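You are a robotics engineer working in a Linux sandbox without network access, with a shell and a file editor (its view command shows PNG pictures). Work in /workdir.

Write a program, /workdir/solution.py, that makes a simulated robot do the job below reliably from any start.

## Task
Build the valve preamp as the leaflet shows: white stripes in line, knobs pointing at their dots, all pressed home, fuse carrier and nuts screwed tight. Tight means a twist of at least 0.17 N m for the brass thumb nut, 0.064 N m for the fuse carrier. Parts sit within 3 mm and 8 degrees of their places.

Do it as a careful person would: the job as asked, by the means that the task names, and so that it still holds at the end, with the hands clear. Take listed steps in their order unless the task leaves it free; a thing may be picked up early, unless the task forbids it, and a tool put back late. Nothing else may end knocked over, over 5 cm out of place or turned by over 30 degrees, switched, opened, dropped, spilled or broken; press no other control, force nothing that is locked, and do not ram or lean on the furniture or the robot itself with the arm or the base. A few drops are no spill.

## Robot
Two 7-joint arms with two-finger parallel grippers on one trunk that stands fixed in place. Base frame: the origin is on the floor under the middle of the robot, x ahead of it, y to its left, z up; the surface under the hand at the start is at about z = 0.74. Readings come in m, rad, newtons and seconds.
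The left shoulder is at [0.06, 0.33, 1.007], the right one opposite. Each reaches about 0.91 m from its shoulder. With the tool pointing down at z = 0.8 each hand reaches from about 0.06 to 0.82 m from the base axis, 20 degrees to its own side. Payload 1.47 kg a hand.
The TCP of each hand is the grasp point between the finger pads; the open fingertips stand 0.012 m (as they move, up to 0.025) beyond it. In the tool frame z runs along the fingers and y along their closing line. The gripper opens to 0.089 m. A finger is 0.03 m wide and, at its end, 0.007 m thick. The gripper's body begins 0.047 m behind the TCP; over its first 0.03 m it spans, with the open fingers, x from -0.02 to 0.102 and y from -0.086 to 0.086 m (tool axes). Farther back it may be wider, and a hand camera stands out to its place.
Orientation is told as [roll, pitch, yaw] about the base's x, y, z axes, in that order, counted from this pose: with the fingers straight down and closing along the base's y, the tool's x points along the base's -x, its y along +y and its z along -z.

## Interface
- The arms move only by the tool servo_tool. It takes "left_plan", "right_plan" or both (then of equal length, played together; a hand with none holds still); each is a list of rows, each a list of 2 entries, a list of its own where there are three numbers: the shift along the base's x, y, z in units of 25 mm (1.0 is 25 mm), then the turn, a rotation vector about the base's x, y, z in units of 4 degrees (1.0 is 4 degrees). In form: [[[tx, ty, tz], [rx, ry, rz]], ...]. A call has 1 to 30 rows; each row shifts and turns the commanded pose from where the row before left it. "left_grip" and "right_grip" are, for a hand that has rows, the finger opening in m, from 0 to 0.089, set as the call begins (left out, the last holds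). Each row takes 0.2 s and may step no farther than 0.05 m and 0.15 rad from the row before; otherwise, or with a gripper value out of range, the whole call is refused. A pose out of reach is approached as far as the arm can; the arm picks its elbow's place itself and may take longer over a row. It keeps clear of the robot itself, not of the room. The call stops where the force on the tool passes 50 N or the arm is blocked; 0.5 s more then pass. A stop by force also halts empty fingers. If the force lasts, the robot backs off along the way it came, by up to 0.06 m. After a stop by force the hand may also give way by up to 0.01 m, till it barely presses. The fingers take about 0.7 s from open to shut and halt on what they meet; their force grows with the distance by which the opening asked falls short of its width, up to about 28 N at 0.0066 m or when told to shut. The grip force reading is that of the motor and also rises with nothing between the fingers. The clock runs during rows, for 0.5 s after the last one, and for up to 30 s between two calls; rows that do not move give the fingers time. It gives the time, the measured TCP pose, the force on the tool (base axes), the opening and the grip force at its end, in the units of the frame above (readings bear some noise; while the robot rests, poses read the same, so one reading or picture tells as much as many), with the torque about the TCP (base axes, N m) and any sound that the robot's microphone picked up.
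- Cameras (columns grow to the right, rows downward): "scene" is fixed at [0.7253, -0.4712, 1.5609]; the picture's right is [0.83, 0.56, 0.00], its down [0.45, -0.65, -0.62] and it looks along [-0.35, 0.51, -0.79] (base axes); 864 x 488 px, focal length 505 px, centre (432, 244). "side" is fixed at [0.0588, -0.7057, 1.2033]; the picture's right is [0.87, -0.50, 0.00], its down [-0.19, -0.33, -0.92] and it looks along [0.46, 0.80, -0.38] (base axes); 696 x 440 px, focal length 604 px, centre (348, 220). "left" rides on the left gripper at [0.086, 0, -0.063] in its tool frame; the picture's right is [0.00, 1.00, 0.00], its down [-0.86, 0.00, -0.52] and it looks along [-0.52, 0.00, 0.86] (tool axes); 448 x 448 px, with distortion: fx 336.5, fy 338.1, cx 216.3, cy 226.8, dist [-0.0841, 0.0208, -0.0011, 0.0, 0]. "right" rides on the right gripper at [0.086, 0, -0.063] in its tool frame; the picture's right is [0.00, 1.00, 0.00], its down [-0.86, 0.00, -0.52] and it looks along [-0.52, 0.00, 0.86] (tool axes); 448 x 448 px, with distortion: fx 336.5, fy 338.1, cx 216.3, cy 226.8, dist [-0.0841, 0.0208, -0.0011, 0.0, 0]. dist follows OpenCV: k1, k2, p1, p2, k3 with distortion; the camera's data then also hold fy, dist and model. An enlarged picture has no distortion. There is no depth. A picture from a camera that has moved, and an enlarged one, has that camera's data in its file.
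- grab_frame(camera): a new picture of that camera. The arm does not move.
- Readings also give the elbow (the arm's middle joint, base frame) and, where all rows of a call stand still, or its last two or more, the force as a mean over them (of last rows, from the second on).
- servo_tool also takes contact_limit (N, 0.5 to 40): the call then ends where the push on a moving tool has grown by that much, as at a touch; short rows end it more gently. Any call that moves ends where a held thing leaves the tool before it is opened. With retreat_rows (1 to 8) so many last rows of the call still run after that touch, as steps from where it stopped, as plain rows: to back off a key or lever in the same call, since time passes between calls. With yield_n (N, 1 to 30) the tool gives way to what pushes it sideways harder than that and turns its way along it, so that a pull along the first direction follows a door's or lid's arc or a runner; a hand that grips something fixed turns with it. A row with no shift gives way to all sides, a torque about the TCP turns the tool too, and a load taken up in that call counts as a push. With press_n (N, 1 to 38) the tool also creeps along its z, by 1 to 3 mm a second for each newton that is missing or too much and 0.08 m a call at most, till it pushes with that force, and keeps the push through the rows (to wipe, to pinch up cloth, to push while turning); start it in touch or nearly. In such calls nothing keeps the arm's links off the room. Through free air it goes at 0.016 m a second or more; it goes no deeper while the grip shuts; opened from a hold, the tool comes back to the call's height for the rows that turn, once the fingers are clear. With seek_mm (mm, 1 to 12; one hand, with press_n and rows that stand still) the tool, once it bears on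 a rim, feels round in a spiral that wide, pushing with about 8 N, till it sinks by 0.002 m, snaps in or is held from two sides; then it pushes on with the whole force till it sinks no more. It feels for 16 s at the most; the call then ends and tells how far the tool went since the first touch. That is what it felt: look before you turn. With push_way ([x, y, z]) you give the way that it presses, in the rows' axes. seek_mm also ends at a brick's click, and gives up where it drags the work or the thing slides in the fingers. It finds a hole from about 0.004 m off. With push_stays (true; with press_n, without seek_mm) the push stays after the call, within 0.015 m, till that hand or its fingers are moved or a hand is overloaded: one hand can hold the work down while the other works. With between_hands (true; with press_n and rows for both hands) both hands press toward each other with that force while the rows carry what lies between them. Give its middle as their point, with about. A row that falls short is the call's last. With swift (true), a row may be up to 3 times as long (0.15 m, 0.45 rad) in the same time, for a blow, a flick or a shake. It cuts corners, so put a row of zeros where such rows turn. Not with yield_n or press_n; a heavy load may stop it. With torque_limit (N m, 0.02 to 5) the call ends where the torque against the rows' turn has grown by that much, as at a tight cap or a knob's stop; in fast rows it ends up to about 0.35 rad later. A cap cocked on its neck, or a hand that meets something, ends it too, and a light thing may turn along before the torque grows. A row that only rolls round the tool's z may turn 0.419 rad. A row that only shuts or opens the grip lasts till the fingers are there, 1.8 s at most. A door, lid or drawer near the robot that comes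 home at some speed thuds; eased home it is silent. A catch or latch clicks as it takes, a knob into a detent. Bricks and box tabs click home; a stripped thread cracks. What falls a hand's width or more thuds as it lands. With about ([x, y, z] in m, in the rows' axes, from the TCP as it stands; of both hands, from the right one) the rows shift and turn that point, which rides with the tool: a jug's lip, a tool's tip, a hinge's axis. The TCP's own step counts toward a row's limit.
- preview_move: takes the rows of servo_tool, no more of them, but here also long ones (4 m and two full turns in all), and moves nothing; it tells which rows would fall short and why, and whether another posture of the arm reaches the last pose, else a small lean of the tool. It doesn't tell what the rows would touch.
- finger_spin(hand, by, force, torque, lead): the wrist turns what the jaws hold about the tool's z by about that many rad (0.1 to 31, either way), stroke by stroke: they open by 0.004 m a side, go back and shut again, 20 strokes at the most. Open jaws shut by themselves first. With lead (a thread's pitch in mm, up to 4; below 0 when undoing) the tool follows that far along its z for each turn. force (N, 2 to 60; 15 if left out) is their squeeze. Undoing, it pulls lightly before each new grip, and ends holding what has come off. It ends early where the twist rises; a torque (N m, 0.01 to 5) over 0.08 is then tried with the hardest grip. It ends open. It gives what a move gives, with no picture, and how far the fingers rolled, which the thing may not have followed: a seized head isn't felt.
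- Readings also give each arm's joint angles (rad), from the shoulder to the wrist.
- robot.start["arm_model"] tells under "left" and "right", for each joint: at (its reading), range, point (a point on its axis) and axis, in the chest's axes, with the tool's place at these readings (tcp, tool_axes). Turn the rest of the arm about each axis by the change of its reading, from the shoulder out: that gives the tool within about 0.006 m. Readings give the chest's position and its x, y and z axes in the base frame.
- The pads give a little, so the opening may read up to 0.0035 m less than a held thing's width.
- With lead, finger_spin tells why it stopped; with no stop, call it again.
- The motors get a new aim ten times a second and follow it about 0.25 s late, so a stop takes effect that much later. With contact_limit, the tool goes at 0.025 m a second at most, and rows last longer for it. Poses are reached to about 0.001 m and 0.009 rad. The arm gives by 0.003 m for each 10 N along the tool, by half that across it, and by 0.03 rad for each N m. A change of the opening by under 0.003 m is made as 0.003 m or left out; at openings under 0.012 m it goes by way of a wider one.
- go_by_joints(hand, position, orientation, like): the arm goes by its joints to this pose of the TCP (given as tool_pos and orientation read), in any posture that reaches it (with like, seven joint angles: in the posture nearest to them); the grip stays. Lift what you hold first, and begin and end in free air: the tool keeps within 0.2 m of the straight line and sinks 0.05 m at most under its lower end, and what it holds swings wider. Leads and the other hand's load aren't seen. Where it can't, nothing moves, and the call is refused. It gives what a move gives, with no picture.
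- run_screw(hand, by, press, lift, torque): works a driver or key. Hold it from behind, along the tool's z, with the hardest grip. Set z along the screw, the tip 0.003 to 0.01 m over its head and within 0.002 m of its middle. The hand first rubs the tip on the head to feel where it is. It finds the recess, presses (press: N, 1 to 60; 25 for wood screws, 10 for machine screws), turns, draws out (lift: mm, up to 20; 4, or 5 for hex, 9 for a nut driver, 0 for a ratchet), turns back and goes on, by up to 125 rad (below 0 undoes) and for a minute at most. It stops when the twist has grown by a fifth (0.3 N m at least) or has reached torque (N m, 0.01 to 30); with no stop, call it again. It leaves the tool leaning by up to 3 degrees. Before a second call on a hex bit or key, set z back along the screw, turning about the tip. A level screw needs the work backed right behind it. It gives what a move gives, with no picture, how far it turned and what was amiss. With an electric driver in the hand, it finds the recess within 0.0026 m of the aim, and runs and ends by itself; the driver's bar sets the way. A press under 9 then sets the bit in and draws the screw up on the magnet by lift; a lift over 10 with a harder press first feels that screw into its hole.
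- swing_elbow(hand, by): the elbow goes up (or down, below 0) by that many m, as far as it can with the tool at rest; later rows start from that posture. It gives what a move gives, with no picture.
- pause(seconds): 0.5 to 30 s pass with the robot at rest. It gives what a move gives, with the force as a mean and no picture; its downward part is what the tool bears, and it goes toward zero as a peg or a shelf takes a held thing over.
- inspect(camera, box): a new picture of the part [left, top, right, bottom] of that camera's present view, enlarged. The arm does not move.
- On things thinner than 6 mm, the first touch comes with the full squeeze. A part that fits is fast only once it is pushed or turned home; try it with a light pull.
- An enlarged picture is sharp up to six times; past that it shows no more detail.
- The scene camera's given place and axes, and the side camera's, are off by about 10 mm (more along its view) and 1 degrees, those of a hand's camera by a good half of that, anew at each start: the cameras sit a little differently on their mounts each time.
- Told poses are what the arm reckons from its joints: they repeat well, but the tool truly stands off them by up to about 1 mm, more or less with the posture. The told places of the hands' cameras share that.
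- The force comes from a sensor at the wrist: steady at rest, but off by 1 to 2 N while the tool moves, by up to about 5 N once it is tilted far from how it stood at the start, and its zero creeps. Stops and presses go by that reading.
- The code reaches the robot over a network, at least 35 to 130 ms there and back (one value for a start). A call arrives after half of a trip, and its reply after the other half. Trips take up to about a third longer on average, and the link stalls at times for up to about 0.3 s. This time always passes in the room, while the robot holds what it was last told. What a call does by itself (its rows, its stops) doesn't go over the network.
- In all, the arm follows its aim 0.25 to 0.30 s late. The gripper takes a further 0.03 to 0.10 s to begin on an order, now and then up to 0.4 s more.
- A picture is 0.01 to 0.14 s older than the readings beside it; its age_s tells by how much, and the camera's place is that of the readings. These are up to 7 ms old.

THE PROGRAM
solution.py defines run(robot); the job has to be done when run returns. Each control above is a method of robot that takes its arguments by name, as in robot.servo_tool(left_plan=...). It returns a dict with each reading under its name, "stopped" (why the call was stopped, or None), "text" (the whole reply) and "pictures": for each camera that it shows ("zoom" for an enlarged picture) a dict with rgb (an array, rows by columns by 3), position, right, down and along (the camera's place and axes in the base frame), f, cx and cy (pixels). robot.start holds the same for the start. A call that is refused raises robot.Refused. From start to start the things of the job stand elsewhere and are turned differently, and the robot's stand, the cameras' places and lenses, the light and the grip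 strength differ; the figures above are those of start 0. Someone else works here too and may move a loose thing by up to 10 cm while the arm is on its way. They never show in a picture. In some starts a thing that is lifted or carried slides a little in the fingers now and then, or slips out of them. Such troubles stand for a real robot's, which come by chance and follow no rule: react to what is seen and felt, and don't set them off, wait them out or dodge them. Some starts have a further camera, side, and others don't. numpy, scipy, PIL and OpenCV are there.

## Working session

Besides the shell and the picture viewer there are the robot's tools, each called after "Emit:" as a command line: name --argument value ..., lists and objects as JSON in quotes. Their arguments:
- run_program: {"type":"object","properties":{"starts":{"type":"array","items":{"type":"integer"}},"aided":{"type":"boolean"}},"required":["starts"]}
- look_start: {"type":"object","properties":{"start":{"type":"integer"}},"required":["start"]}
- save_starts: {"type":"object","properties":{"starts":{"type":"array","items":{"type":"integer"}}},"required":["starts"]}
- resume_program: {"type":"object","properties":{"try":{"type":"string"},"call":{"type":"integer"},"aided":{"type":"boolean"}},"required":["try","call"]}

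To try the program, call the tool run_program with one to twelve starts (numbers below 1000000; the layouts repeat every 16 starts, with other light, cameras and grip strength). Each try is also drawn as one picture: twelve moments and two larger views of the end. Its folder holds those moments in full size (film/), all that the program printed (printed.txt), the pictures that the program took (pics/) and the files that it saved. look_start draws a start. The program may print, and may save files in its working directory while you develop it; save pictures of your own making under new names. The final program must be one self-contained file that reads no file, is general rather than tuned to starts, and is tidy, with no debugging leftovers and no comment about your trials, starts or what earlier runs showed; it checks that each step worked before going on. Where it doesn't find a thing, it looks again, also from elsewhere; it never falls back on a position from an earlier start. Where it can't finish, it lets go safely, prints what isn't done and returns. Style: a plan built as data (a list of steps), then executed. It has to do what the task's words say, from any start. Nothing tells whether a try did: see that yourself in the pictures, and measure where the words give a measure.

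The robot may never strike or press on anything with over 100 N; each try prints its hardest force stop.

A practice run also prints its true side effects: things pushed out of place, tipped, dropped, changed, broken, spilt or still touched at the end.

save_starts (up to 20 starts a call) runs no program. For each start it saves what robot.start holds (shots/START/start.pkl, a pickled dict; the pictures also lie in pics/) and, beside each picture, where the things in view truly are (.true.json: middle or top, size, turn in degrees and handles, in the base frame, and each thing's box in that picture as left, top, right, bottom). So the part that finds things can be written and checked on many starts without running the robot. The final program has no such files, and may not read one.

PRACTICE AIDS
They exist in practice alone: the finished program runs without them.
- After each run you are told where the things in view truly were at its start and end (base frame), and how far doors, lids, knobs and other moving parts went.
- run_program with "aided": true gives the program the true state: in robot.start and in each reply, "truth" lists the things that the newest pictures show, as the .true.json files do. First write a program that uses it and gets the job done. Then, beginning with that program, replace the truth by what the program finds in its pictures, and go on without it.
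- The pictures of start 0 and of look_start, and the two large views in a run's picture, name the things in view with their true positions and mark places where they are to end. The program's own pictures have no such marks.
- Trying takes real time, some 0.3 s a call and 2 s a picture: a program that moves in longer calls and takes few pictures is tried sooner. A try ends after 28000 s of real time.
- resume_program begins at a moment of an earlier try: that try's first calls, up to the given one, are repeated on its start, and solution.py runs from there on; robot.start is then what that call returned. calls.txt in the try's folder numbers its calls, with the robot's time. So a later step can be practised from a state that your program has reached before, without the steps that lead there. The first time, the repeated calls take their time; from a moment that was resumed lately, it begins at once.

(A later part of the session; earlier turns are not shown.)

```bash
cd /workdir && cat src/g_scene.py src/h_plan.py
```

```text
# ---------------------------------------------------------------- the parts and the scene

def bar(a, b, facing, count):
    """Points along a white mark that faces this way; it runs in the plane x = 0."""
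    return np.c_[line(a, b, count)[:, :3] * MM, np.tile(facing, (count, 1))]


BASE_STRIPE = np.vstack([bar((0, -16, 15), (0, -16, 28), (0, -1, 0), 4), bar((0, -15.2, 28.7), (0, -15.8, 28.7), UP, 2)])
BODY_STRIPE = np.vstack([bar((0, -17.4, 25), (0, -17.4, 56), (0, -1, 0), 4), bar((0, -10, 59.3), (0, -16, 59.3), UP, 3)])
POINTER = bar((0, 3, 19), (0, 11, 19), UP, 5)
LIKELY = 0.44


@dataclass(eq=False)
class Kind:
    name: str
    shape: Turned
    count: int
    mark: np.ndarray = None
    spigot: float = 0.0

    def stances(self):
        """The ways it can rest on a level top: (tilt, height of its foot)."""
        shape = self.shape
        stances = [(90 * DEG, shape.radius)]
        if shape.dome is None:
            stances.append((np.pi, shape.length))
        if not self.spigot:
            stances.append((0.0, 0.0))
        elif self.spigot < 0.015:
            stances += [(25 * DEG, 1.5 * MM), (50 * DEG, 3 * MM), (100 * DEG, shape.radius + 9 * MM)]
        return stances


KINDS = {kind.name: kind for kind in [
    Kind('guard', GUARD, 1),
    Kind('capacitor', CAPACITOR, 2, None, 0.010),
    Kind('transformer', TRANSFORMER, 1, BODY_STRIPE, 0.013),
    *[Kind(f'{colour} knob', shape, 1, POINTER) for colour, shape in KNOBS.items()],
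    Kind('nut', NUT, 2),
    Kind('large valve', LARGE_VALVE, 1, BASE_STRIPE, 0.013),
    Kind('can', CAN, 2),
    Kind('small valve', SMALL_VALVE, 2, BASE_STRIPE, 0.013),
    Kind('fuse carrier', FUSE, 1, None, 0.021)]}


@dataclass(eq=False)
class Part:
    kind: Kind
    pose: np.ndarray
    marked: bool = False

    @property
    def upright(self):
        return self.pose[2, 2] > 0.997

    @property
    def middle(self):
        return point(self.pose, 0, 0, self.kind.shape.length / 2)


def find_mark(mark, T, views, room):
    """The turn about its own axis that puts a part's white mark where it is seen, and how plainly."""
    angles = np.arange(0, 360, 2) * DEG
    turned = T @ frame(about_z(angles))
    points, facing = apply(turned, mark[:, :3]), mark[:, 3:] @ np.swapaxes(turned[:, :3, :3], -1, -2)
    evidence, weight = np.zeros(len(angles)), np.full(len(angles), 3.0)
    for view in views:
        left, centre, right = (view.sample(view.project(points + side * MM * turned[:, None, :3, 0])).min(-1)
                               for side in (-2.2, 0, 2.2))
        seen = view.shows(points.reshape(-1, 3), room).reshape(centre.shape)
        seen = seen * ramp(np.sum(facing * unit(view.eye - points), -1), 0.1, 0.4)
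        evidence += (seen * np.clip(centre - np.maximum(left, right), -0.03, 0.2)).sum(1)
        weight += seen.sum(1)
    evidence = ndimage.gaussian_filter1d(evidence / weight, 1.5, mode='wrap')
    return angles[evidence.argmax()], evidence.max()


def overlap(a, b):
    """Whether two parts would be in the same place."""
    def core(part):
        inset = min(part.kind.shape.radius, part.kind.shape.length / 2)
        return apply(part.pose, np.linspace(inset, part.kind.shape.length - inset, 8)[:, None] * UP)

    return distance(core(a)[:, None], core(b)).min() < 0.7 * (a.kind.shape.radius + b.kind.shape.radius)


def sunk(drums, T, room, share):
    """Whether the drums' axis would come nearer to the room's things than this share of their radius."""
    low, high, radius = drums[drums[:, 1] - drums[:, 0] > 5 * MM].T
    axis = np.linspace(low, high, 5)[1:4, :, None] * T[:3, 2] + T[:3, 3]
    return room.overlap(axis, share * np.minimum(radius, (high - low) / 4)).any()


def can_rest(part, room):
    if part.kind.shape is GUARD:
        return True
    drums = part.kind.shape.drums
    return not sunk(drums[1:] if part.kind.spigot and part.upright else drums, part.pose, room, 0.2)


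def search_near(shape, T, lookouts, room, shift, turn):
    """The likeliest pose within this shift of T, and within this turn about the vertical, as a list."""
    turns = about_z(np.arange(-turn, turn + DEG, 3 * DEG)) @ T[:3, :3]
    middles = point(T, *shape.middle) + grid(*[np.arange(-shift, shift + MM, 1.5 * MM)] * 2, [0])
    return [pose for score, pose in search(shape, turns, middles, lookouts, room, 1)]


def examine(kind, T, views, room, spreads=(2, 1.4, 1, 0.7)):
    """Fits a part to the pictures, starting from T; gives its likeness and the part."""
    shape = kind.shape
    views = [view for view in views if view.shows(apply(T, shape.skin[::3]), None).any()]
    if not views:
        return 0.0, Part(kind, T)
    tilting = 0.01 if abs(T[2, 2]) > 0.995 else 0.08
    T = fit(shape, T, views, [3 * MM, 3 * MM, MM, tilting, tilting, 0.1], spreads, room)
    poses = [T] if kind.spigot or T[2, 2] > 0.9 else [T, T @ frame(rotation([np.pi, 0, 0]), shape.length * UP)]
    rated = []
    for pose in poses:
        score = likeness(shape, pose, views, room)
        if shape is NUT or kind.mark is POINTER:
            pointer = ramp(find_mark(POINTER, pose, views, room)[1], 0.02, 0.06)
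            score += 0.1 * pointer * (1 if kind.mark is POINTER else -1)
        rated.append((score, Part(kind, pose)))
    return max(rated, key=lambda entry: entry[0])


class Scene:
    """Where everything is, as last seen; the poses of fitted parts are in the chassis's frame."""

    def __init__(self):
        self.bench = self.chassis = None
        self.loose, self.fitted = [], []

    def room(self, without=None):
        def on(T, x, y, half_x, half_y, top, rounding=0, yaw=0.0, slope=0.0):
            return prism(T @ level(x * MM, y * MM, 0, yaw), half_x * MM, half_y * MM, MAT + top * MM, rounding * MM, slope)

        bench, chassis = self.bench, self.chassis
        prisms = [
            on(bench, 0, 95, 400, 265, 0),
            *[on(bench, x, y, 25, half, top) for x, y, half, top in RACKS],
            *[on(bench, 360, y, 25, 6, 14) for y in (-90, 90)],
            on(bench, 0, 233, 75, 212, 135, yaw=np.pi / 2, slope=1.8),
            on(bench, 0, 330, 212, 25, 270),
            on(chassis, 0, 0, 140, 95, 50),
            *[on(chassis, x, 0, 6, 97, 54) for x in (-146, 146)],
            on(chassis, 89, -62, 34, 20, 54),
            *[on(chassis, x, y, 0, 0, 64, 16.3) for x, y in OCTAL_SOCKETS],
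            *[on(chassis, x, 0, 0, 0, 62, 14.7) for x in (-25, 40)],
            on(chassis, 100, 0, 0, 0, 74, 8.8),
            *[on(chassis, x, -58, 0, 0, 67, 4) for x in (-100, -45, 10)],
            *[on(chassis, x, 58, 0, 0, top, radius) for x in (-122, 122) for top, radius in ((146, 6), (165, 3))]]
        for base, parts in ((np.eye(4), self.loose), (chassis, self.fitted)):
            prisms += [solid for part in parts if part is not without for solid in part.kind.shape.prisms(base @ part.pose)]
        return Room(prisms)

    def rack_poses(self, kind):
        """Where a part of this kind would stand in each hole of the racks that takes it."""
        return [self.bench @ frame(p=np.array(hole) * MM - kind.spigot * UP)
                for hole in RACK_HOLES if 0 < kind.spigot < hole[2] * MM]

    def guesses(self, kind, lookouts, bare, room):
        """Poses in which the pictures may show a part of this kind."""
        shape, guesses = kind.shape, self.rack_poses(kind)
        places = grid(np.arange(-0.56, 0.56, 0.0035), np.arange(-0.29, 0.42, 0.0035), [0])
        places = apply(self.bench, places[(np.abs(places[:, 0]) > 0.212) | (places[:, 1] < 0.16)])
        places[:, 2] = bare.height(places)
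        places = places[(places[:, 2] < MAT + 0.068) & (room.height(places) == places[:, 2])]
        on_chassis = places[:, 2] > MAT + 0.04
        for region, count in ((places[~on_chassis], 3 + 3 * kind.count), (places[on_chassis], 2)):
            found = []
            for tilt, foot in kind.stances():
                turns = about_z(np.arange(0, 360, 15 if 0 < tilt < np.pi else 360) * DEG) @ rotation([0, tilt, 0])
                found += search(shape, turns, region + (foot + np.cos(tilt) * shape.middle[2]) * UP, lookouts, room, count)
            found.sort(key=lambda guess: -guess[0])
            for pose in [pose for score, pose in found if not sunk(shape.drums[[shape.main]], pose, room, 0.1)][:count]:
                guesses += search_near(shape, pose, lookouts, room, 6 * MM, 12 * DEG)
        return guesses

    def guard_guesses(self, lookouts):
        """Poses in which the pictures may show the guard: near its rests first, then anywhere."""
        turns = about_z(np.arange(0, 180, 3) * DEG)
        for left, height in ((0.28, 0.010), (-0.5, 0.010), (-0.5, 0.0), (-0.5, -0.012), (-0.5, 0.024)):
            places = apply(self.bench, grid(np.arange(left, 0.5, 0.004), np.arange(-0.2, 0.2, 0.004), [height]))
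            for score, pose in search(GUARD, turns, places + GUARD.middle, lookouts, None, 1):
                yield pose

    def find_parts(self, lookouts):
        """Finds anew all the parts that aren't fitted yet, the plainest kinds first."""
        self.loose = []
        bare = self.room()
        views = [view for lookout in lookouts for view in lookout.views]
        for kind in KINDS.values():
            wanted = kind.count - sum(part.kind is kind for part in self.fitted)
            if not wanted:
                continue
            room = self.room()
            if kind.shape is GUARD:
                rated = (examine(kind, pose, views, room) for pose in self.guard_guesses(lookouts))
            else:
                rated = sorted((examine(kind, pose, views, room) for pose in self.guesses(kind, lookouts, bare, room)),
                               key=lambda entry: -entry[0])
            for score, part in rated:
                if score > LIKELY and can_rest(part, room) and not any(overlap(part, other) for other in self.loose):
                    self.loose.append(part)
                    wanted -= 1
                    if not wanted:
                        break


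# ---------------------------------------------------------------- choosing grips and moves

TURNS = 24
SPINS = frame(about_z(np.arange(TURNS) * 2 * np.pi / TURNS))
SPIN_SUMS = (np.arange(TURNS)[:, None] + np.arange(TURNS)) % TURNS
FINGER_PLAY = 3.5 * MM
LEAST_GAP = 1.5 * MM
LEAST_SPARE_REACH = 0.012
MOST_TILT = 68 * DEG
MOVE_COST = 5.0
HOVER = 0.035


@dataclass
class Grip:
    """The tool's frame in the part's, how wide the part is there, and how poor a hold that is."""
    frame: np.ndarray
    width: float
    cost: float

    @property
    def opening(self):
        return min(self.width + 2 * FINGER_PLAY, FULL_OPENING)

    @property
    def balls(self):
        """The open hand, then the four corners of the fingertips as they are when shut on the part."""
        corners = grid([-PAD_HALF_WIDTH, PAD_HALF_WIDTH], [-self.width / 2, self.width / 2], [tip_depth(self.width)], [0])
        return np.vstack([finger_balls(self.opening), HOUSING_BALLS + [0, 0, 0, 3 * MM], corners])


def grip_at(R, tips, width, cost):
    return Grip(frame(R, np.array(tips) - tip_depth(width) * R[:, 2]), width, cost)


def slanted(slant):
    return rotation([0, -slant, 0]) @ FINGERS_DOWN


def side_grip(shape, slant, past, height):
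    """A grip across a turned part with the fingers slanted from its axis, and the middle of their tips
    this far past the axis and this high up it; None if the pads would hold too little of it."""
    R, tips = slanted(slant), [past, 0, height]
    z = np.arange(0, shape.length, 0.5 * MM)
    radius = np.max([r * ((z >= low) & (z <= high)) for low, high, r in shape.drums], 0)
    across, _, along = ((z[:, None] * UP - tips) @ R).T
    inset = np.minimum(PAD_HALF_WIDTH - np.abs(across), np.minimum(-along, PAD_LENGTH + along))
    widest = np.max(radius * (inset > -2 * MM))
    held = (inset > 1.5 * MM) & (radius > widest - 0.3 * MM)
    if widest < 0.009 or held.sum() < 10:
        return None
    lever = abs(z[held].mean() - shape.length / 2) * abs(np.sin(slant))
    return grip_at(R, tips, 2 * widest, 0.012 / np.ptp(z[held]) + 0.005 / inset[held].max() + lever / 0.04)


def grips_on(shape):
    """Grips across a part at all slants, and from end to end, also with the pads off to one side."""
    if shape is GUARD:
        return [grip_at(slanted(slant), [along, 0, corner + PAD_HALF_WIDTH * abs(np.sin(slant))], 2 * shape.radius,
                        abs(along) / 0.03 + corner / 0.005 + 2)
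                for slant in np.array([0, -15, 15, -30, 30]) * DEG
                for along in np.arange(-2, 3) * 0.04 for corner in np.array([-6, -2.5, 2]) * MM]
    low = shape.drums[shape.drums[:, 2] > 0.009, 0].min()
    heights = np.linspace(low + 2.5 * MM, shape.length - 2.5 * MM, 7)
    depths = np.linspace(3.5 * MM, shape.radius - 2 * MM, 3)
    deeper = shape.radius + np.array([1, 4] if shape.length < 0.04 else []) * MM
    asides = np.array([0, -6, 6, -11, 11]) * MM
    grips = []
    for slant in np.array([0, 15, 30, 38, 45, 52, 60, 72, 90, 108, 122, 135, 150, 165, 180]) * DEG:
        pasts = np.r_[depths, deeper] - PAD_HALF_WIDTH * abs(np.cos(slant)) if np.sin(slant) > 0.4 else asides
        for sign in ((1, -1) if np.sin(slant) > 0.01 else (1,)):
            grips += [side_grip(shape, sign * slant, sign * past, height) for past in pasts for height in heights]
    spans = [(0.0, depth, 3 + 0.008 / depth) for depth in depths]
    if low > 0.005 and shape.dome is None:
        spans.append((low, -shape.drums[0, 2] - LEAST_GAP, 7))
    for start, depth, cost in spans:
        if shape.length - start < FULL_OPENING - 0.005:
            grips += [grip_at(np.array([[0, sign, 0], [0, 0, sign], [1, 0, 0]], float).T,
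                              [depth, aside, (start + shape.length) / 2], shape.length - start, cost + abs(aside) / 0.01)
                      for sign in (1, -1) for aside in asides]
    return [grip for grip in grips if grip]


@dataclass(eq=False)
class Rest:
    """A pose in which a part may be left, from what height it may be let go, and how poor a choice it is."""
    pose: np.ndarray
    drop: float = 0.0
    in_hole: bool = False
    cost: float = 0.0


@dataclass
class Move:
    """One hand takes a part at the tool pose pick and lets it go at the tool pose put."""
    hand: Hand
    part: Part
    grip: Grip
    rest: Rest
    pick: np.ndarray
    put: np.ndarray

    @property
    def load(self):
        return np.pad(apply(inverse(self.grip.frame), self.part.kind.shape.skin), ((0, 0), (0, 1)))


def squared(part):
    """The part's pose as it rests; unless its mark is known, turned about its axis so that its y is level."""
    T, middle = part.pose, part.kind.shape.middle
    tilt = np.arccos(np.clip(T[2, 2], -1, 1))
    if np.sin(tilt) < 0.08:
        R = about_z(heading(T)) @ rotation([0, np.pi * (tilt > 1), 0])
    else:
        R = about_z(np.arctan2(T[1, 2], T[0, 2])) @ rotation([0, tilt, 0])
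    return frame(R, point(T, *middle) - R @ middle)


def free_spots(bench, room, count):
    """The roomiest places on the mat, each with the radius that is free round it."""
    step = 0.005
    xs, ys = np.arange(-0.405, 0.41, step), np.arange(-0.175, 0.365, step)
    places = apply(bench, grid(xs, ys, [0]))
    free = np.abs(room.height(places) - MAT) < MM
    space = ndimage.distance_transform_edt(free.reshape(len(xs), -1)).ravel() * step - step / 2
    merit, spots = np.minimum(space, 0.06) - 0.1 * ramp(places[:, 0], 0.55, 1.0), []
    for _ in range(count):
        k = merit.argmax()
        spots.append((places[k], space[k]))
        merit[distance(places, places[k]) < 0.09] = -1
    return spots


def upright_rests(kind, scene, room):
    """Free holes of the racks, or free spots of the mat, where a part of this kind stands."""
    radius = kind.shape.radius
    if kind.spigot:
        return [Rest(pose, kind.spigot - 7 * MM, True) for pose in scene.rack_poses(kind)
                if not room.overlap(point(pose, 0, 0, kind.spigot + radius + 0.004), radius + 0.003)]
    return [Rest(level(*place, heading(scene.bench)), 4 * MM, cost=0.02 / space)
            for place, space in free_spots(scene.bench, room, 8) if space > radius + 0.008]


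def lying_rests(kind, scene, room):
    shape, rests = kind.shape, []
    for place, space in free_spots(scene.bench, room, 6):
        for yaw in heading(scene.bench) + np.arange(8) * np.pi / 4:
            R = about_z(yaw) @ rotation([0, np.pi / 2, 0])
            pose = frame(R, place + shape.radius * UP - shape.length / 2 * R[:, 2])
            axis = apply(pose, np.linspace(0.2, 0.8, 4)[:, None] * shape.length * UP)
            if not room.overlap(axis + 0.012 * UP, shape.radius + 0.011).any():
                rests.append(Rest(pose, 6 * MM, cost=0.04 / space))
    return rests


class Planner:
    """Finds the first of the fewest and safest moves that bring a part to a goal.

    Its tables hold a cost for each hand, each grip and each of TURNS turns of that grip round the part.
    """

    def __init__(self, hands, scene, part):
        self.hands, self.scene, self.part = hands, scene, part
        self.room = scene.room(without=part)
        self.grips = grips_on(part.kind.shape)
        self.frames = SPINS @ np.array([grip.frame for grip in self.grips])[:, None]
        self.balls = np.array([grip.balls for grip in self.grips], np.float32)
        self.grip_costs = np.array([grip.cost for grip in self.grips])[:, None] + MOVE_COST
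        self.turns = np.arange(TURNS) % (TURNS // 2 if part.kind.shape is GUARD else 1) == 0
        self.start = squared(part)
        self.picks = self.table(Rest(self.start))[0]

    def table(self, rest, allowed=True):
        """The cost of holding the part at this rest, and how far above it the part must be let go."""
        T = rest.pose @ self.frames
        tilt = tilt_of(T)
        reach = np.array([np.minimum(*(hand.arm.spare_reach(moved(T, rise * UP)) for rise in (0, HOVER + 0.02)))
                          for hand in self.hands])
        g, k = np.nonzero(allowed & self.turns & (tilt < MOST_TILT) & (reach.max(0) > LEAST_SPARE_REACH))
        costs, drops = np.full(tilt.shape, np.inf), np.zeros(tilt.shape)
        if len(g):
            points, radii = apply(T[g, k].astype(np.float32), self.balls[g, :, :3]), self.balls[g, :, 3]
            fits = ~Room(self.part.kind.shape.prisms(rest.pose)).overlap(points[:, :-4], radii[:, :-4]).any(1)
            g, k, points, radii = g[fits], k[fits], points[fits], radii[fits]
            drops[g, k] = self.room.overlap(points, radii + LEAST_GAP).max(1)
            fits = drops[g, k] <= rest.drop
            g, k, points, radii = g[fits], k[fits], points[fits], radii[fits]
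            costs[g, k] = 0.5 * (tilt[g, k] / 0.8) ** 2 + drops[g, k] / (4 * MM)
            for gap in (3.5 * MM, 8 * MM):
                costs[g, k] += ramp(self.room.overlap(points, radii + gap).max(1) - drops[g, k], 0, 2 * gap)
        costs = costs + 2 * ramp(reach, 0.06, 0.01) + 0.3 * ramp(reach, 0.2, 0)
        return np.where(reach > LEAST_SPARE_REACH, costs, np.inf), drops

    def next_move(self, goal):
        """The move to make now, or None. The last move is made from an upright rest, with the hand nearly upright."""
        kind, slants = self.part.kind, tilt_of(self.frames)
        table, drops = self.table(goal, slants < 31 * DEG)
        right_way = np.arange(TURNS) == 0 if self.part.marked else self.turns
        options = [(goal, table + 8 * slants, drops, np.where(right_way, 0, np.inf))]
        move = self.choose(options) if self.part.upright else None
        tables = []
        for more_rests in (upright_rests, lying_rests):
            if move is None and options and kind.shape is not GUARD and np.isfinite(self.picks).any():
                onward = np.min([(table[..., SPIN_SUMS] + left).min(-1) for _, table, _, left in options], 0)
                onward = onward + self.grip_costs
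                useful = np.isfinite(onward).any((0, 2)) | np.isfinite(self.picks).any((0, 2)) | (more_rests is upright_rests)
                tables += [(rest, *self.table(rest, useful[:, None])) for rest in more_rests(kind, self.scene, self.room)]
                options = [(rest, table, drops, (table[..., SPIN_SUMS] + onward[:, :, None]).min((0, 1, 3))
                            + rest.cost + 1.5 * distance([self.start[:3, 3], goal.pose[:3, 3]], rest.pose[:3, 3]).sum())
                           for rest, table, drops in tables]
                move = self.choose(options)
        return move

    def move_aside(self, away_from):
        """A move that takes the part out of the way of another, or None."""
        for more_rests in (upright_rests, lying_rests):
            move = self.choose([(rest, *self.table(rest, np.isfinite(self.picks).any((0, 2))[:, None]), np.full(TURNS, rest.cost))
                                for rest in more_rests(self.part.kind, self.scene, self.room)
                                if distance(rest.pose[:2, 3], away_from.middle[:2]) > 0.1])
            if move:
                return move
        return None

    def choose(self, options):
        """The cheapest move that the arm can really make to one of these options:
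        (rest, its table, its drops, the cost that is left for each turn of the part there)."""
        h, g, k = np.nonzero(np.isfinite(self.picks))
        first = (self.picks + self.grip_costs)[h, g, k, None]
        totals = np.array([first + table[h[:, None], g[:, None], SPIN_SUMS[k]] + left for _, table, _, left in options])
        order = np.flatnonzero(np.isfinite(totals))
        refused = {hand: np.zeros((0, 4, 4)) for hand in self.hands}
        for index in order[totals.ravel()[order].argsort()[:20000]]:
            option, n, turn = np.unravel_index(index, totals.shape)
            rest, _, drops, _ = options[option]
            hand, spin = self.hands[h[n]], SPIN_SUMS[k[n], turn]
            move = Move(hand, self.part, self.grips[g[n]], rest, self.start @ self.frames[g[n], k[n]],
                        moved(rest.pose @ self.frames[g[n], spin], drops[g[n], spin] * UP))
            if not any(alike(pose, refused[hand]).any() for pose in (move.pick, move.put)):
                fault = self.first_fault(move)
                if fault is None:
                    return move
                refused[hand] = np.concatenate([refused[hand], fault[None]])
                if sum(map(len, refused.values())) > 60:
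                    break
        return None

    def first_fault(self, move):
        """The first of a move's two poses that the arm has no way to, or None."""
        arm, balls = move.hand.arm, hand_balls(move.grip.opening)
        there = route(arm, HOME_POSTURE, move.hand.home, moved(move.pick, HOVER * UP), balls, self.scene.room())
        joints = there and arm.follow(there[1], straight(there[0][-1], move.pick), self.room)
        if joints is None:
            return move.pick
        return None if route(arm, joints, move.pick, move.put, np.vstack([balls, move.load]), self.room) else move.put


def alike(T, others):
    return (distance(T[:3, 3], others[:, :3, 3]) < 0.05) & (np.abs(others - T)[:, :3, :3].max((1, 2)) < 0.17)
```

```bash
cd /workdir && cat src/i_look.py src/j_job.py
```

```text
# ---------------------------------------------------------------- looking

def flat_doubt(shift, turn, rise=0.1 * MM):
    """The doubt of a thing that stays level."""
    return [shift, shift, rise, 1e-4, 1e-4, turn]


def match(shape, T, views, room):
    return np.concatenate([edge_match(view, shape, T, room) for view in views] + [np.full(10, 0.5)]).mean()


class Observer:
    """Keeps the scene up to date with the hands' cameras."""

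    def __init__(self, hands):
        self.hands = hands
        self.scene = Scene()
        self.surveys = 0

    @property
    def room(self):
        """The room as far as it is known; till then, anything up to the leaflet's height may be anywhere."""
        return Room([prism(np.eye(4), 2, 2, MAT + 0.25)]) if self.scene.bench is None else self.scene.room()

    def visit(self, hand, poses):
        """Takes the hand to the first of the poses that it can reach; False if there is none."""
        room = self.room
        for pose in poses:
            if hand.arm.spare_reach(pose) > 0.015 and not room.lift(pose, hand.balls, 0.02):
                way = route(hand.arm, hand.joints, hand.pose, pose, hand.balls, room)
                if way:
                    hand.move(way[0], rest=2)
                    return True
        return False

    def view_from(self, hand, target, size, bearing, away=0.22):
        """A list with one picture of the target from about this bearing, or an empty list."""
        def poses():
            for more, slant, turn in grid([0, 0.05], np.array([33, 43, 23, 53]) * DEG, np.array([0, 25, -25, 55, -55]) * DEG):
                eye = target + (away + more) * about_z(bearing) @ [np.sin(slant), 0, np.cos(slant)]
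                yield viewing_pose(eye, target, bearing + np.pi + turn)

        return [hand.zoom(target, size)] if self.visit(hand, poses()) else []

    def find_chassis(self, lookouts):
        places = grid(np.arange(0.3, 0.8, 0.005), np.arange(-0.28, 0.28, 0.005), [MAT + CHASSIS.middle[2]])
        found = search(CHASSIS, about_z(np.arange(0, 360, 3) * DEG), places, lookouts, None, 1)
        return found[0][1] if found and found[0][0] > 0.07 else None

    def overview(self, hand, side):
        """Looks at the whole table, from one spot after another till the chassis shows."""
        for eye, target in (((0.33, 0.1), (0.53, 0.03)), ((0.4, 0.2), (0.6, 0.05)), ((0.3, 0.0), (0.45, -0.05))):
            if self.visit(hand, [viewing_pose(np.array([eye[0], side * eye[1], 1.2]), (target[0], side * target[1], MAT), 0)]):
                views = hand.tiles()
                chassis = self.find_chassis([Lookout(views)])
                if chassis is not None:
                    return views, chassis
        raise Trouble('the chassis is not to be seen')

    def survey(self):
        """Looks over the table with both hands, each time from other spots, and finds everything anew."""
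        scene, spots = self.scene, []
        shift = about_z(2.4 * self.surveys) @ [0.05 * min(self.surveys, 1), 0, 0]
        for hand, side in zip(self.hands, (1, -1)):
            views, chassis = self.overview(hand, side)
            spots.append(views)
            middle = chassis[:3, 3] if scene.bench is None else scene.bench[:3, 3]
            for eye, target, yaw in (((-0.17, 0.13), (-0.04, 0.16), 20), ((-0.17, 0.38), (-0.04, 0.33), 20),
                                     ((0.08, 0.38), (-0.01, 0.33), 170), ((0.08, 0.13), (-0.01, 0.16), 170)):
                eye, target = middle + shift + [eye[0], side * eye[1], 0.42], middle + [target[0], side * target[1], 0]
                if self.visit(hand, [viewing_pose(eye - [back, 0, back / 2], target, side * yaw * DEG) for back in (0, 0.05, 0.1)]):
                    spots.append(hand.tiles())
            hand.park(self.room)
        views = [view for spot in spots for view in spot]
        if scene.bench is None:
            self.calibrate(chassis, spots)
        else:
            scene.chassis = fit(CHASSIS, chassis, views, flat_doubt(0.005, 0.03), [4, 3, 2, 1.5, 1, 0.7])
        self.surveys += 1
        scene.find_parts([Lookout(spot) for spot in spots])

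    def calibrate(self, chassis, spots):
        """Finds how the cameras sit on the hands, and with that the chassis and the mat."""
        scene, views = self.scene, [view for spot in spots for view in spot]
        for hand in self.hands:
            own = [view for view in views if view.hand is hand]
            scene.chassis = fit(CHASSIS, chassis, own, flat_doubt(0.01, 0.03), [8, 6, 5, 4, 3, 2, 1.5, 1], calibrate=[hand])
        places = scene.chassis[:3, 3] + BENCH.middle + grid(*[np.arange(-0.14, 0.14, 0.004)] * 2, [0])
        bench = search(BENCH, about_z(np.arange(-115, -65) * DEG), places, [Lookout(spot) for spot in spots], None, 1)[0][1]
        scene.bench = fit(BENCH, bench, views, flat_doubt(0.004, 0.02), [3, 2, 1])
        for hand, side in zip(self.hands, (1, -1)):
            for bearing, size, away in ((210, 0.26, 0.29), (240, 0.14, 0.2), (330, 0.26, 0.29), (30, 0.14, 0.2), (120, 0.2, 0.26)):
                target = scene.chassis[:3, 3] + [0, side * 0.04, 0.06]
                views += self.view_from(hand, target, size, side * bearing * DEG, away)
            hand.park(self.room)
            own = [view for view in views if view.hand is hand]
            scene.chassis = fit(CHASSIS, scene.chassis, own, flat_doubt(0.01, 0.03), [3, 2, 1.5, 1], calibrate=[hand])
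            for view in own:
                view.mask_fingers()
            scene.chassis = fit(CHASSIS_DETAIL, scene.chassis, own, flat_doubt(0.01, 0.03), [1, 0.7, 0.5, 0.4], calibrate=[hand])
            if match(CHASSIS_DETAIL, scene.chassis, own, self.room) < 0.7:
                scene.bench = None
                raise Trouble(f'the {hand.side} camera could not be calibrated')
        scene.bench = fit(BENCH, scene.bench, views, flat_doubt(0.002, 0.01), [2, 1, 0.7])

    def nearest_hand(self, place):
        return min(self.hands, key=lambda hand: distance(hand.arm.shoulder, place))

    def orbit(self, hand, target, size, bearings):
        side = np.sign(hand.arm.shoulder[1])
        return [view for bearing in bearings for view in self.view_from(hand, target, size, side * bearing * DEG)]

    def study(self, part):
        """Looks at a loose part from all round, to know its pose well and, if it stands, where its mark is."""
        kind, hand, room = part.kind, self.nearest_hand(part.middle), self.scene.room(without=part)
        size = 0.3 if kind.shape is GUARD else kind.shape.length + 0.06
        views = []
        for bearings in ((200, 320, 80), (20, 260, 140)):
            views += self.orbit(hand, part.middle, size, bearings)
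            lookouts = [Lookout([view]) for view in views]
            near = search_near(kind.shape, part.pose, lookouts, room, 0.02, 0 if part.upright else 30 * DEG)
            score, seen = max((examine(kind, pose, views, room) for pose in [part.pose] + near), key=lambda entry: entry[0])
            part.marked = False
            if score > LIKELY and len(views) > 1:
                part.pose = seen.pose
                if kind.mark is None or not part.upright or self.read_mark(hand, part, views, room):
                    hand.park(self.room)
                    return
        raise Trouble(f'the {kind.name} is not where it was seen')

    def read_mark(self, hand, part, views, room):
        """Turns the part's pose to where its white mark is, after a further look that faces the mark."""
        mark = part.kind.mark
        angle, evidence = find_mark(mark, part.pose, views, room)
        if evidence > 0.015:
            spot = point(part.pose @ frame(about_z(angle)), *mark[:, :3].mean(0))
            outward = spot - part.pose[:3, 3]
            views = views + self.view_from(hand, spot, 0.06, np.arctan2(outward[1], outward[0]), 0.19)
            angle, evidence = find_mark(mark, part.pose, views, room)
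        part.marked = evidence > 0.025
        part.pose = part.pose @ frame(about_z(angle))
        return part.marked

    def check_before_pick(self, hand, part):
        """The part's pose as the hand that is about to take it sees it."""
        shape, room = part.kind.shape, self.scene.room(without=part)
        views = [hand.zoom(part.middle, 0.2 if shape is GUARD else shape.length + 0.05)]
        start = squared(part)
        pose = fit(shape, start, views, flat_doubt(MM, 0.01 * (not part.upright or shape is GUARD), 0.3 * MM), [1.5, 1, 0.7, 0.5], room)
        if likeness(shape, pose, views, room) < 0.36:
            raise Trouble(f'the {part.kind.name} has moved')
        return pose

    def held_pose(self, hand, shape, held):
        """How a part sits in the hand, which it may have slid in; held is its expected pose in the tool's frame."""
        tool = hand.pose
        T = tool @ held
        views = [hand.zoom(point(T, 0, 0, shape.length / 2), 0.2 if shape is GUARD else shape.length + 0.04)]
        x, y, z = tool[:3, :3].T
        pivot = point(tool, 0, 0, tip_depth(hand.opening) - 0.01) - point(T, *shape.middle)
        motions = np.array([[*x, 0, 0, 0], [*z, 0, 0, 0], [*np.cross(pivot, y), *y],
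                            [*y, 0, 0, 0], [0, 0, 0, *x], [0, 0, 0, *z]]).T * [1.5 * MM, 2 * MM, 0.04, 0.5 * MM, 0.002, 0.004]
        fits = [fit(shape, T, views, motions * wide, spreads) for wide, spreads in ((1, [1.2, 0.8, 0.5, 0.3]),
                                                                                   (3, [5, 4, 3, 2, 1.2, 0.8, 0.5, 0.3]))]
        scores = [match(shape, pose, views, None) + bonus for pose, bonus in zip(fits, (0.03, 0))]
        return inverse(tool) @ fits[int(np.argmax(scores))]

    def check_before_put(self, hand, shape, T, target, held_part):
        """The pose of the chassis or the mat as the hand sees it past what it holds."""
        view, room = hand.zoom(target, 0.17), self.scene.room(without=held_part)
        view.mask(hand.load[:, :3] * 1.05)
        centre = point(T, *shape.middle) - target
        motions = np.diag(flat_doubt(1.5 * MM, 0.004, 0.3 * MM))
        motions[:3, 5] = 0.004 * np.cross(UP, centre)
        T = fit(shape, T, [view], motions, [2, 1.3, 0.8, 0.5], room)
        return T, match(shape, T, [view], room)


# ---------------------------------------------------------------- the job

@dataclass
class Step:
    """A part, the place of its foot on the chassis (mm), and how it goes home: pushed with a force (N),
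    or screwed down a thread (mm) till it takes a twist (N m)."""
    name: str
    kind: str
    place: tuple
    push: float = 0.0
    thread: float = 0.0
    twist: float = 0.0

    @property
    def home(self):
        return frame(p=np.array(self.place) * MM)


PLAN = [
    Step('valve V1', 'small valve', (-70, 58, 51), push=25),
    Step('valve V2', 'small valve', (0, 58, 51), push=25),
    Step('valve V3', 'large valve', (70, 58, 51), push=25),
    Step('can over V1', 'can', (-70, 58, 51), push=25),
    Step('can over V2', 'can', (0, 58, 51), push=25),
    Step('capacitor C1', 'capacitor', (-25, 0, 52), push=25),
    Step('capacitor C2', 'capacitor', (40, 0, 52), push=25),
    Step('transformer T1', 'transformer', (-90, 0, 51), push=25),
    Step('fuse carrier F1', 'fuse carrier', (100, 0, 53), thread=3, twist=0.13),
    Step('knob GAIN', 'red knob', (-100, -58, 53), push=25),
    Step('knob TONE', 'blue knob', (-45, -58, 53), push=25),
    Step('knob LEVEL', 'yellow knob', (10, -58, 53), push=25),
    Step('valve guard', 'guard', (0, 58, 146)),
    Step('left thumb nut', 'nut', (-122, 58, 154), thread=6, twist=0.23),
    Step('right thumb nut', 'nut', (122, 58, 154), thread=6, twist=0.23)]

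MOST_MOVES = 10
DOWN = [0.0, 0.0, -1.0]


class Builder:
    """Carries out the steps."""

    def __init__(self, robot):
        link = Link(robot)
        self.hands = [Hand(link, side) for side in ('left', 'right')]
        self.observer = Observer(self.hands)
        self.scene = self.observer.scene
        self.carrying = None
        self.up_to_date = False

    def carry_out(self, step):
        """Makes moves till the step's part is home; False if it can't be brought there."""
        fitted = None
        for _ in range(MOST_MOVES):
            try:
                if not self.up_to_date:
                    self.clear_hands()
                    self.observer.survey()
                    self.up_to_date = True
                fitted = fitted or self.advance(step)
                if fitted:
                    if step.twist:
                        self.screw(step, fitted)
                    return True
            except Trouble as trouble:
                print(f'{step.name}: {trouble}')
                self.up_to_date = False
        return False

    def clear_hands(self):
        """Sets down what is held, and parks the arms with open hands."""
        if self.carrying:
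            move, self.carrying = self.carrying, None
            if move.hand.opening > 0.004:
                self.put_back(move)
            move.hand.load = move.hand.load[:0]
            self.withdraw(move.hand, move.grip.opening)
        for hand in self.hands:
            hand.park(self.observer.room)
            if hand.opening < FULL_OPENING - 0.003:
                hand.grip(FULL_OPENING)

    def put_back(self, move):
        hand = move.hand
        if not hand.feel(moved(hand.pose, HOVER * UP), 8):
            way = route(hand.arm, hand.joints, hand.pose, moved(move.pick, HOVER * UP), hand.balls, self.scene.room(move.part))
            if way:
                hand.play(way[0])
            hand.feel(moved(hand.pose, (TABLE - hand.pose[2, 3]) * UP), 3)

    def withdraw(self, hand, opening):
        hand.grip(max(opening, hand.opening))
        hand.move(straight(hand.pose, moved(hand.pose, HOVER * UP), 0.01))

    def advance(self, step):
        """Makes one move toward the step's goal; gives the part once it is in its place."""
        kind, scene = KINDS[step.kind], self.scene
        goal = Rest(moved(scene.chassis @ step.home, step.thread * MM * UP))
        parts = sorted((part for part in scene.loose if part.kind is kind),
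                       key=lambda part: (not part.upright, distance(part.middle, goal.pose[:3, 3])))
        if not parts:
            raise Trouble(f'no {kind.name} is to be seen')
        move = self.plan_move(parts, goal)
        self.pick(move)
        if move.rest is goal:
            self.fit_in(move, step)
        else:
            self.set_down(move)
        self.carrying = None
        move.hand.load = move.hand.load[:0]
        move.part.pose = move.rest.pose
        if move.rest is goal:
            move.part.pose = step.home
            scene.loose.remove(move.part)
            scene.fitted.append(move.part)
        self.withdraw(move.hand, move.grip.opening)
        self.clear_hands()
        return move.part if move.rest is goal else None

    def plan_move(self, parts, goal):
        """A move for one of these parts, or else one that takes a neighbour out of its way."""
        scene = self.scene
        for part in parts:
            self.observer.study(part)
            move = Planner(self.hands, scene, part).next_move(goal)
            if move:
                return move
        for part in parts:
            for other in sorted(scene.loose, key=lambda other: distance(other.middle, part.middle))[1:]:
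                if distance(other.middle, part.middle) < 0.11 and other.kind.shape is not GUARD:
                    self.observer.study(other)
                    move = Planner(self.hands, scene, other).move_aside(part)
                    if move:
                        return move
        raise Trouble(f'there is no way to take the {parts[0].kind.name}')

    def pick(self, move):
        hand, part, room = move.hand, move.part, self.scene.room(without=move.part)
        opening = next((wide for wide in np.minimum(move.grip.opening + np.array([0.012, 0.006]), FULL_OPENING)
                        if not room.lift(move.pick, finger_balls(wide), 3 * MM)), move.grip.opening)
        hand.grip(opening)
        hand.travel(moved(move.pick, HOVER * UP), self.scene.room(), rest=2)
        move.pick = self.observer.check_before_pick(hand, part) @ inverse(squared(part)) @ move.pick
        hand.settle(moved(move.pick, HOVER * UP))
        if hand.feel(move.pick, 4) and hand.pose[2, 3] > move.pick[2, 3] + 1.5 * MM:
            hand.move(straight(hand.pose, moved(move.pick, HOVER * UP)))
            raise Trouble(f'the fingers met something on their way to the {part.kind.name}')
        hand.settle(move.pick)
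        hand.grip(0)
        if not -4 * MM < hand.opening - move.grip.width < 3 * MM:
            self.withdraw(hand, opening)
            raise Trouble(f'the {part.kind.name} was not gripped as planned')
        self.carrying, hand.load = move, move.load
        hand.move(straight(hand.pose, moved(hand.pose, HOVER * UP), 0.01))

    def carry(self, move, shape, base, rise):
        """Brings the part over its rest on the chassis or the mat (shape, at base) and lines it up by sight.
        Gives the tool's pose for the part at the rest, and the base's pose as seen."""
        hand, part = move.hand, move.part
        hand.travel(moved(move.put, rise * UP), self.scene.room(without=part), rest=2)
        if hand.opening < move.grip.width - 4 * MM:
            raise Trouble(f'the {part.kind.name} slipped out of the fingers')
        planned = inverse(move.grip.frame)
        held = self.observer.held_pose(hand, part.kind.shape, planned)
        seen, score = self.observer.check_before_put(hand, shape, base, move.rest.pose[:3, 3], part)
        if shape is CHASSIS_DETAIL and score < 0.6:
            raise Trouble('the chassis has moved')
        target = moved(move.put @ planned, (move.rest.pose[2, 3] - (move.put @ planned)[2, 3]) * UP)
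        return seen @ inverse(base) @ target @ inverse(held), seen

    def set_down(self, move):
        """Leaves the part on the mat or in a hole of a rack."""
        hand, kind, rest = move.hand, move.part.kind, move.rest
        depth = kind.spigot * rest.in_hole
        put, _ = self.carry(move, BENCH, self.scene.bench, depth + 0.02)
        drop = self.scene.room(without=move.part).lift(put, move.grip.balls, LEAST_GAP)
        for offset in np.vstack([np.zeros(3), ring(0, 0, 0, 1.7 * MM, 6)[:, :3], ring(0, 0, 0, 3.2 * MM, 9)[:, :3]]):
            aim = moved(put, offset)
            hand.settle(moved(aim, max(depth + 0.005, drop) * UP))
            hand.feel(moved(aim, (drop if drop else -3 * MM) * UP), 2.5, 0.002)
            short = hand.pose[2, 3] - put[2, 3]
            if short < max(drop + MM, depth - 4 * MM, 4 * MM):
                return
            if not rest.in_hole:
                break
            hand.move(straight(hand.pose, moved(aim, (depth + 0.005) * UP)))
        raise Trouble(f'the {kind.name} would not go down')

    def fit_in(self, move, step):
        """Lowers the part into its place, feeling for the way in, and pushes it home."""
        hand = move.hand
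        lead = 0.083 if step.kind == 'can' else 0.02
        put, self.scene.chassis = self.carry(move, CHASSIS_DETAIL, self.scene.chassis, lead + 0.015)
        hand.settle(moved(put, (lead + 0.003) * UP))
        hand.feel(moved(put, -2 * MM * UP), 3, 0.003)
        heard = ''
        if hand.pose[2, 3] > put[2, 3] + 2 * MM:
            heard = hand.play(rest=3, press_n=step.push or 8, seek_mm=4, push_way=DOWN)['text']
        if step.push and 'snap' not in heard and hand.pose[2, 3] < put[2, 3] + 3 * MM:
            heard = hand.play(rest=8, press_n=step.push, push_way=DOWN)['text']
        if step.push and 'snap' not in heard:
            raise Trouble(f'the {step.kind} did not snap in')
        if hand.pose[2, 3] > put[2, 3] + 2 * MM:
            raise Trouble(f'the {step.kind} did not go all the way in')

    def plan_strokes(self, part):
        """The hand and the tool's poses for the longest clockwise stroke that there is room for."""
        shape, room = part.kind.shape, self.scene.room(without=part)
        seat = self.scene.chassis @ part.pose
        low = shape.drums[shape.main, 0]
        strokes = []
        for slant in np.array([0, -15, 15, -30, 30]) * DEG:
            grip = grip_at(slanted(slant), [0.02 * np.sin(slant), 0, low + 2.5 * MM + PAD_HALF_WIDTH * abs(np.sin(slant))],
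                           2 * shape.radius, 0)
            poses = seat @ frame(about_z(-np.arange(0, 720, 5) * DEG)) @ grip.frame
            clear = room.lift(poses, grip.balls, LEAST_GAP) + room.lift(moved(poses, 0.01 * UP), grip.balls, 4 * MM) == 0
            for hand in self.hands:
                free = clear & (hand.arm.spare_reach(poses) > LEAST_SPARE_REACH)
                for first in range(0, 72, 3):
                    count = int(np.cumprod(free[first:first + 49]).sum())
                    for count in range(count, 6, -8):
                        strokes.append((20 / count + 6 * abs(slant) + distance(hand.arm.shoulder, seat[:3, 3]),
                                        hand, grip, poses[first:first + count]))
        for _, hand, grip, poses in sorted(strokes, key=lambda stroke: stroke[0]):
            way = route(hand.arm, hand.joints, hand.pose, poses[0], hand_balls(grip.opening), self.scene.room())
            if way and hand.arm.follow(way[1], poses, room) is not None:
                return hand, grip, poses
        raise Trouble(f'there is no room to turn the {part.kind.name}')

    def screw(self, step, part):
        """Turns the part stroke by stroke, keeping centred on it by feel, till it takes the step's twist."""
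        hand, grip, stroke = self.plan_strokes(part)
        hand.grip(grip.opening + 0.002)
        hand.travel(moved(stroke[0], HOVER * UP), self.scene.room())
        if hand.feel(stroke[0], 4):
            raise Trouble(f'the fingers met something on their way to the {step.kind}')
        axis = (self.scene.chassis @ part.pose)[:3, 3]
        turned, at = 0.0, 0
        while turned < (step.thread + 3) * 2 * np.pi:
            if at:
                hand.move(stroke[at::-1][np.r_[0:at:2, at]], grip=grip.opening, wait=2)
            hand.settle(stroke[0])
            idle = hand.load_now()
            hand.grip(0)
            if abs(hand.opening - grip.width) > 3 * MM:
                raise Trouble(f'the {step.kind} is not in its place')
            across = stroke[0][:3, 1]
            shift = across * np.clip((hand.load_now() - idle)[:3] @ across / 6700, -2 * MM, 2 * MM)
            stroke, axis = moved(stroke, shift), axis + shift
            reply = hand.play(stroke, torque_limit=0.4 * step.twist)
            at = int(np.abs(stroke - hand.pose)[:, :3, :3].sum((1, 2)).argmin())
            while reply['stopped'] and at < len(stroke) - 1:
                at += 1
                hand.play(stroke[at:at + 1], rest=2)
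                force, torque = np.split(hand.load_now() - idle, 2)
                if torque[2] + np.cross(hand.pose[:3, 3] - axis, force)[2] > step.twist:
                    self.withdraw(hand, grip.opening)
                    self.clear_hands()
                    return
            turned += at * 5 * DEG
        raise Trouble(f'the {step.kind} does not come tight')


def run(robot):
    builder = Builder(robot)
    for number, step in enumerate(PLAN):
        if not builder.carry_out(step):
            try:
                builder.clear_hands()
            except Trouble as trouble:
                print(trouble)
            print('Not done:', ', '.join(step.name for step in PLAN[number:]))
            return
    print('The preamp is built.')
```

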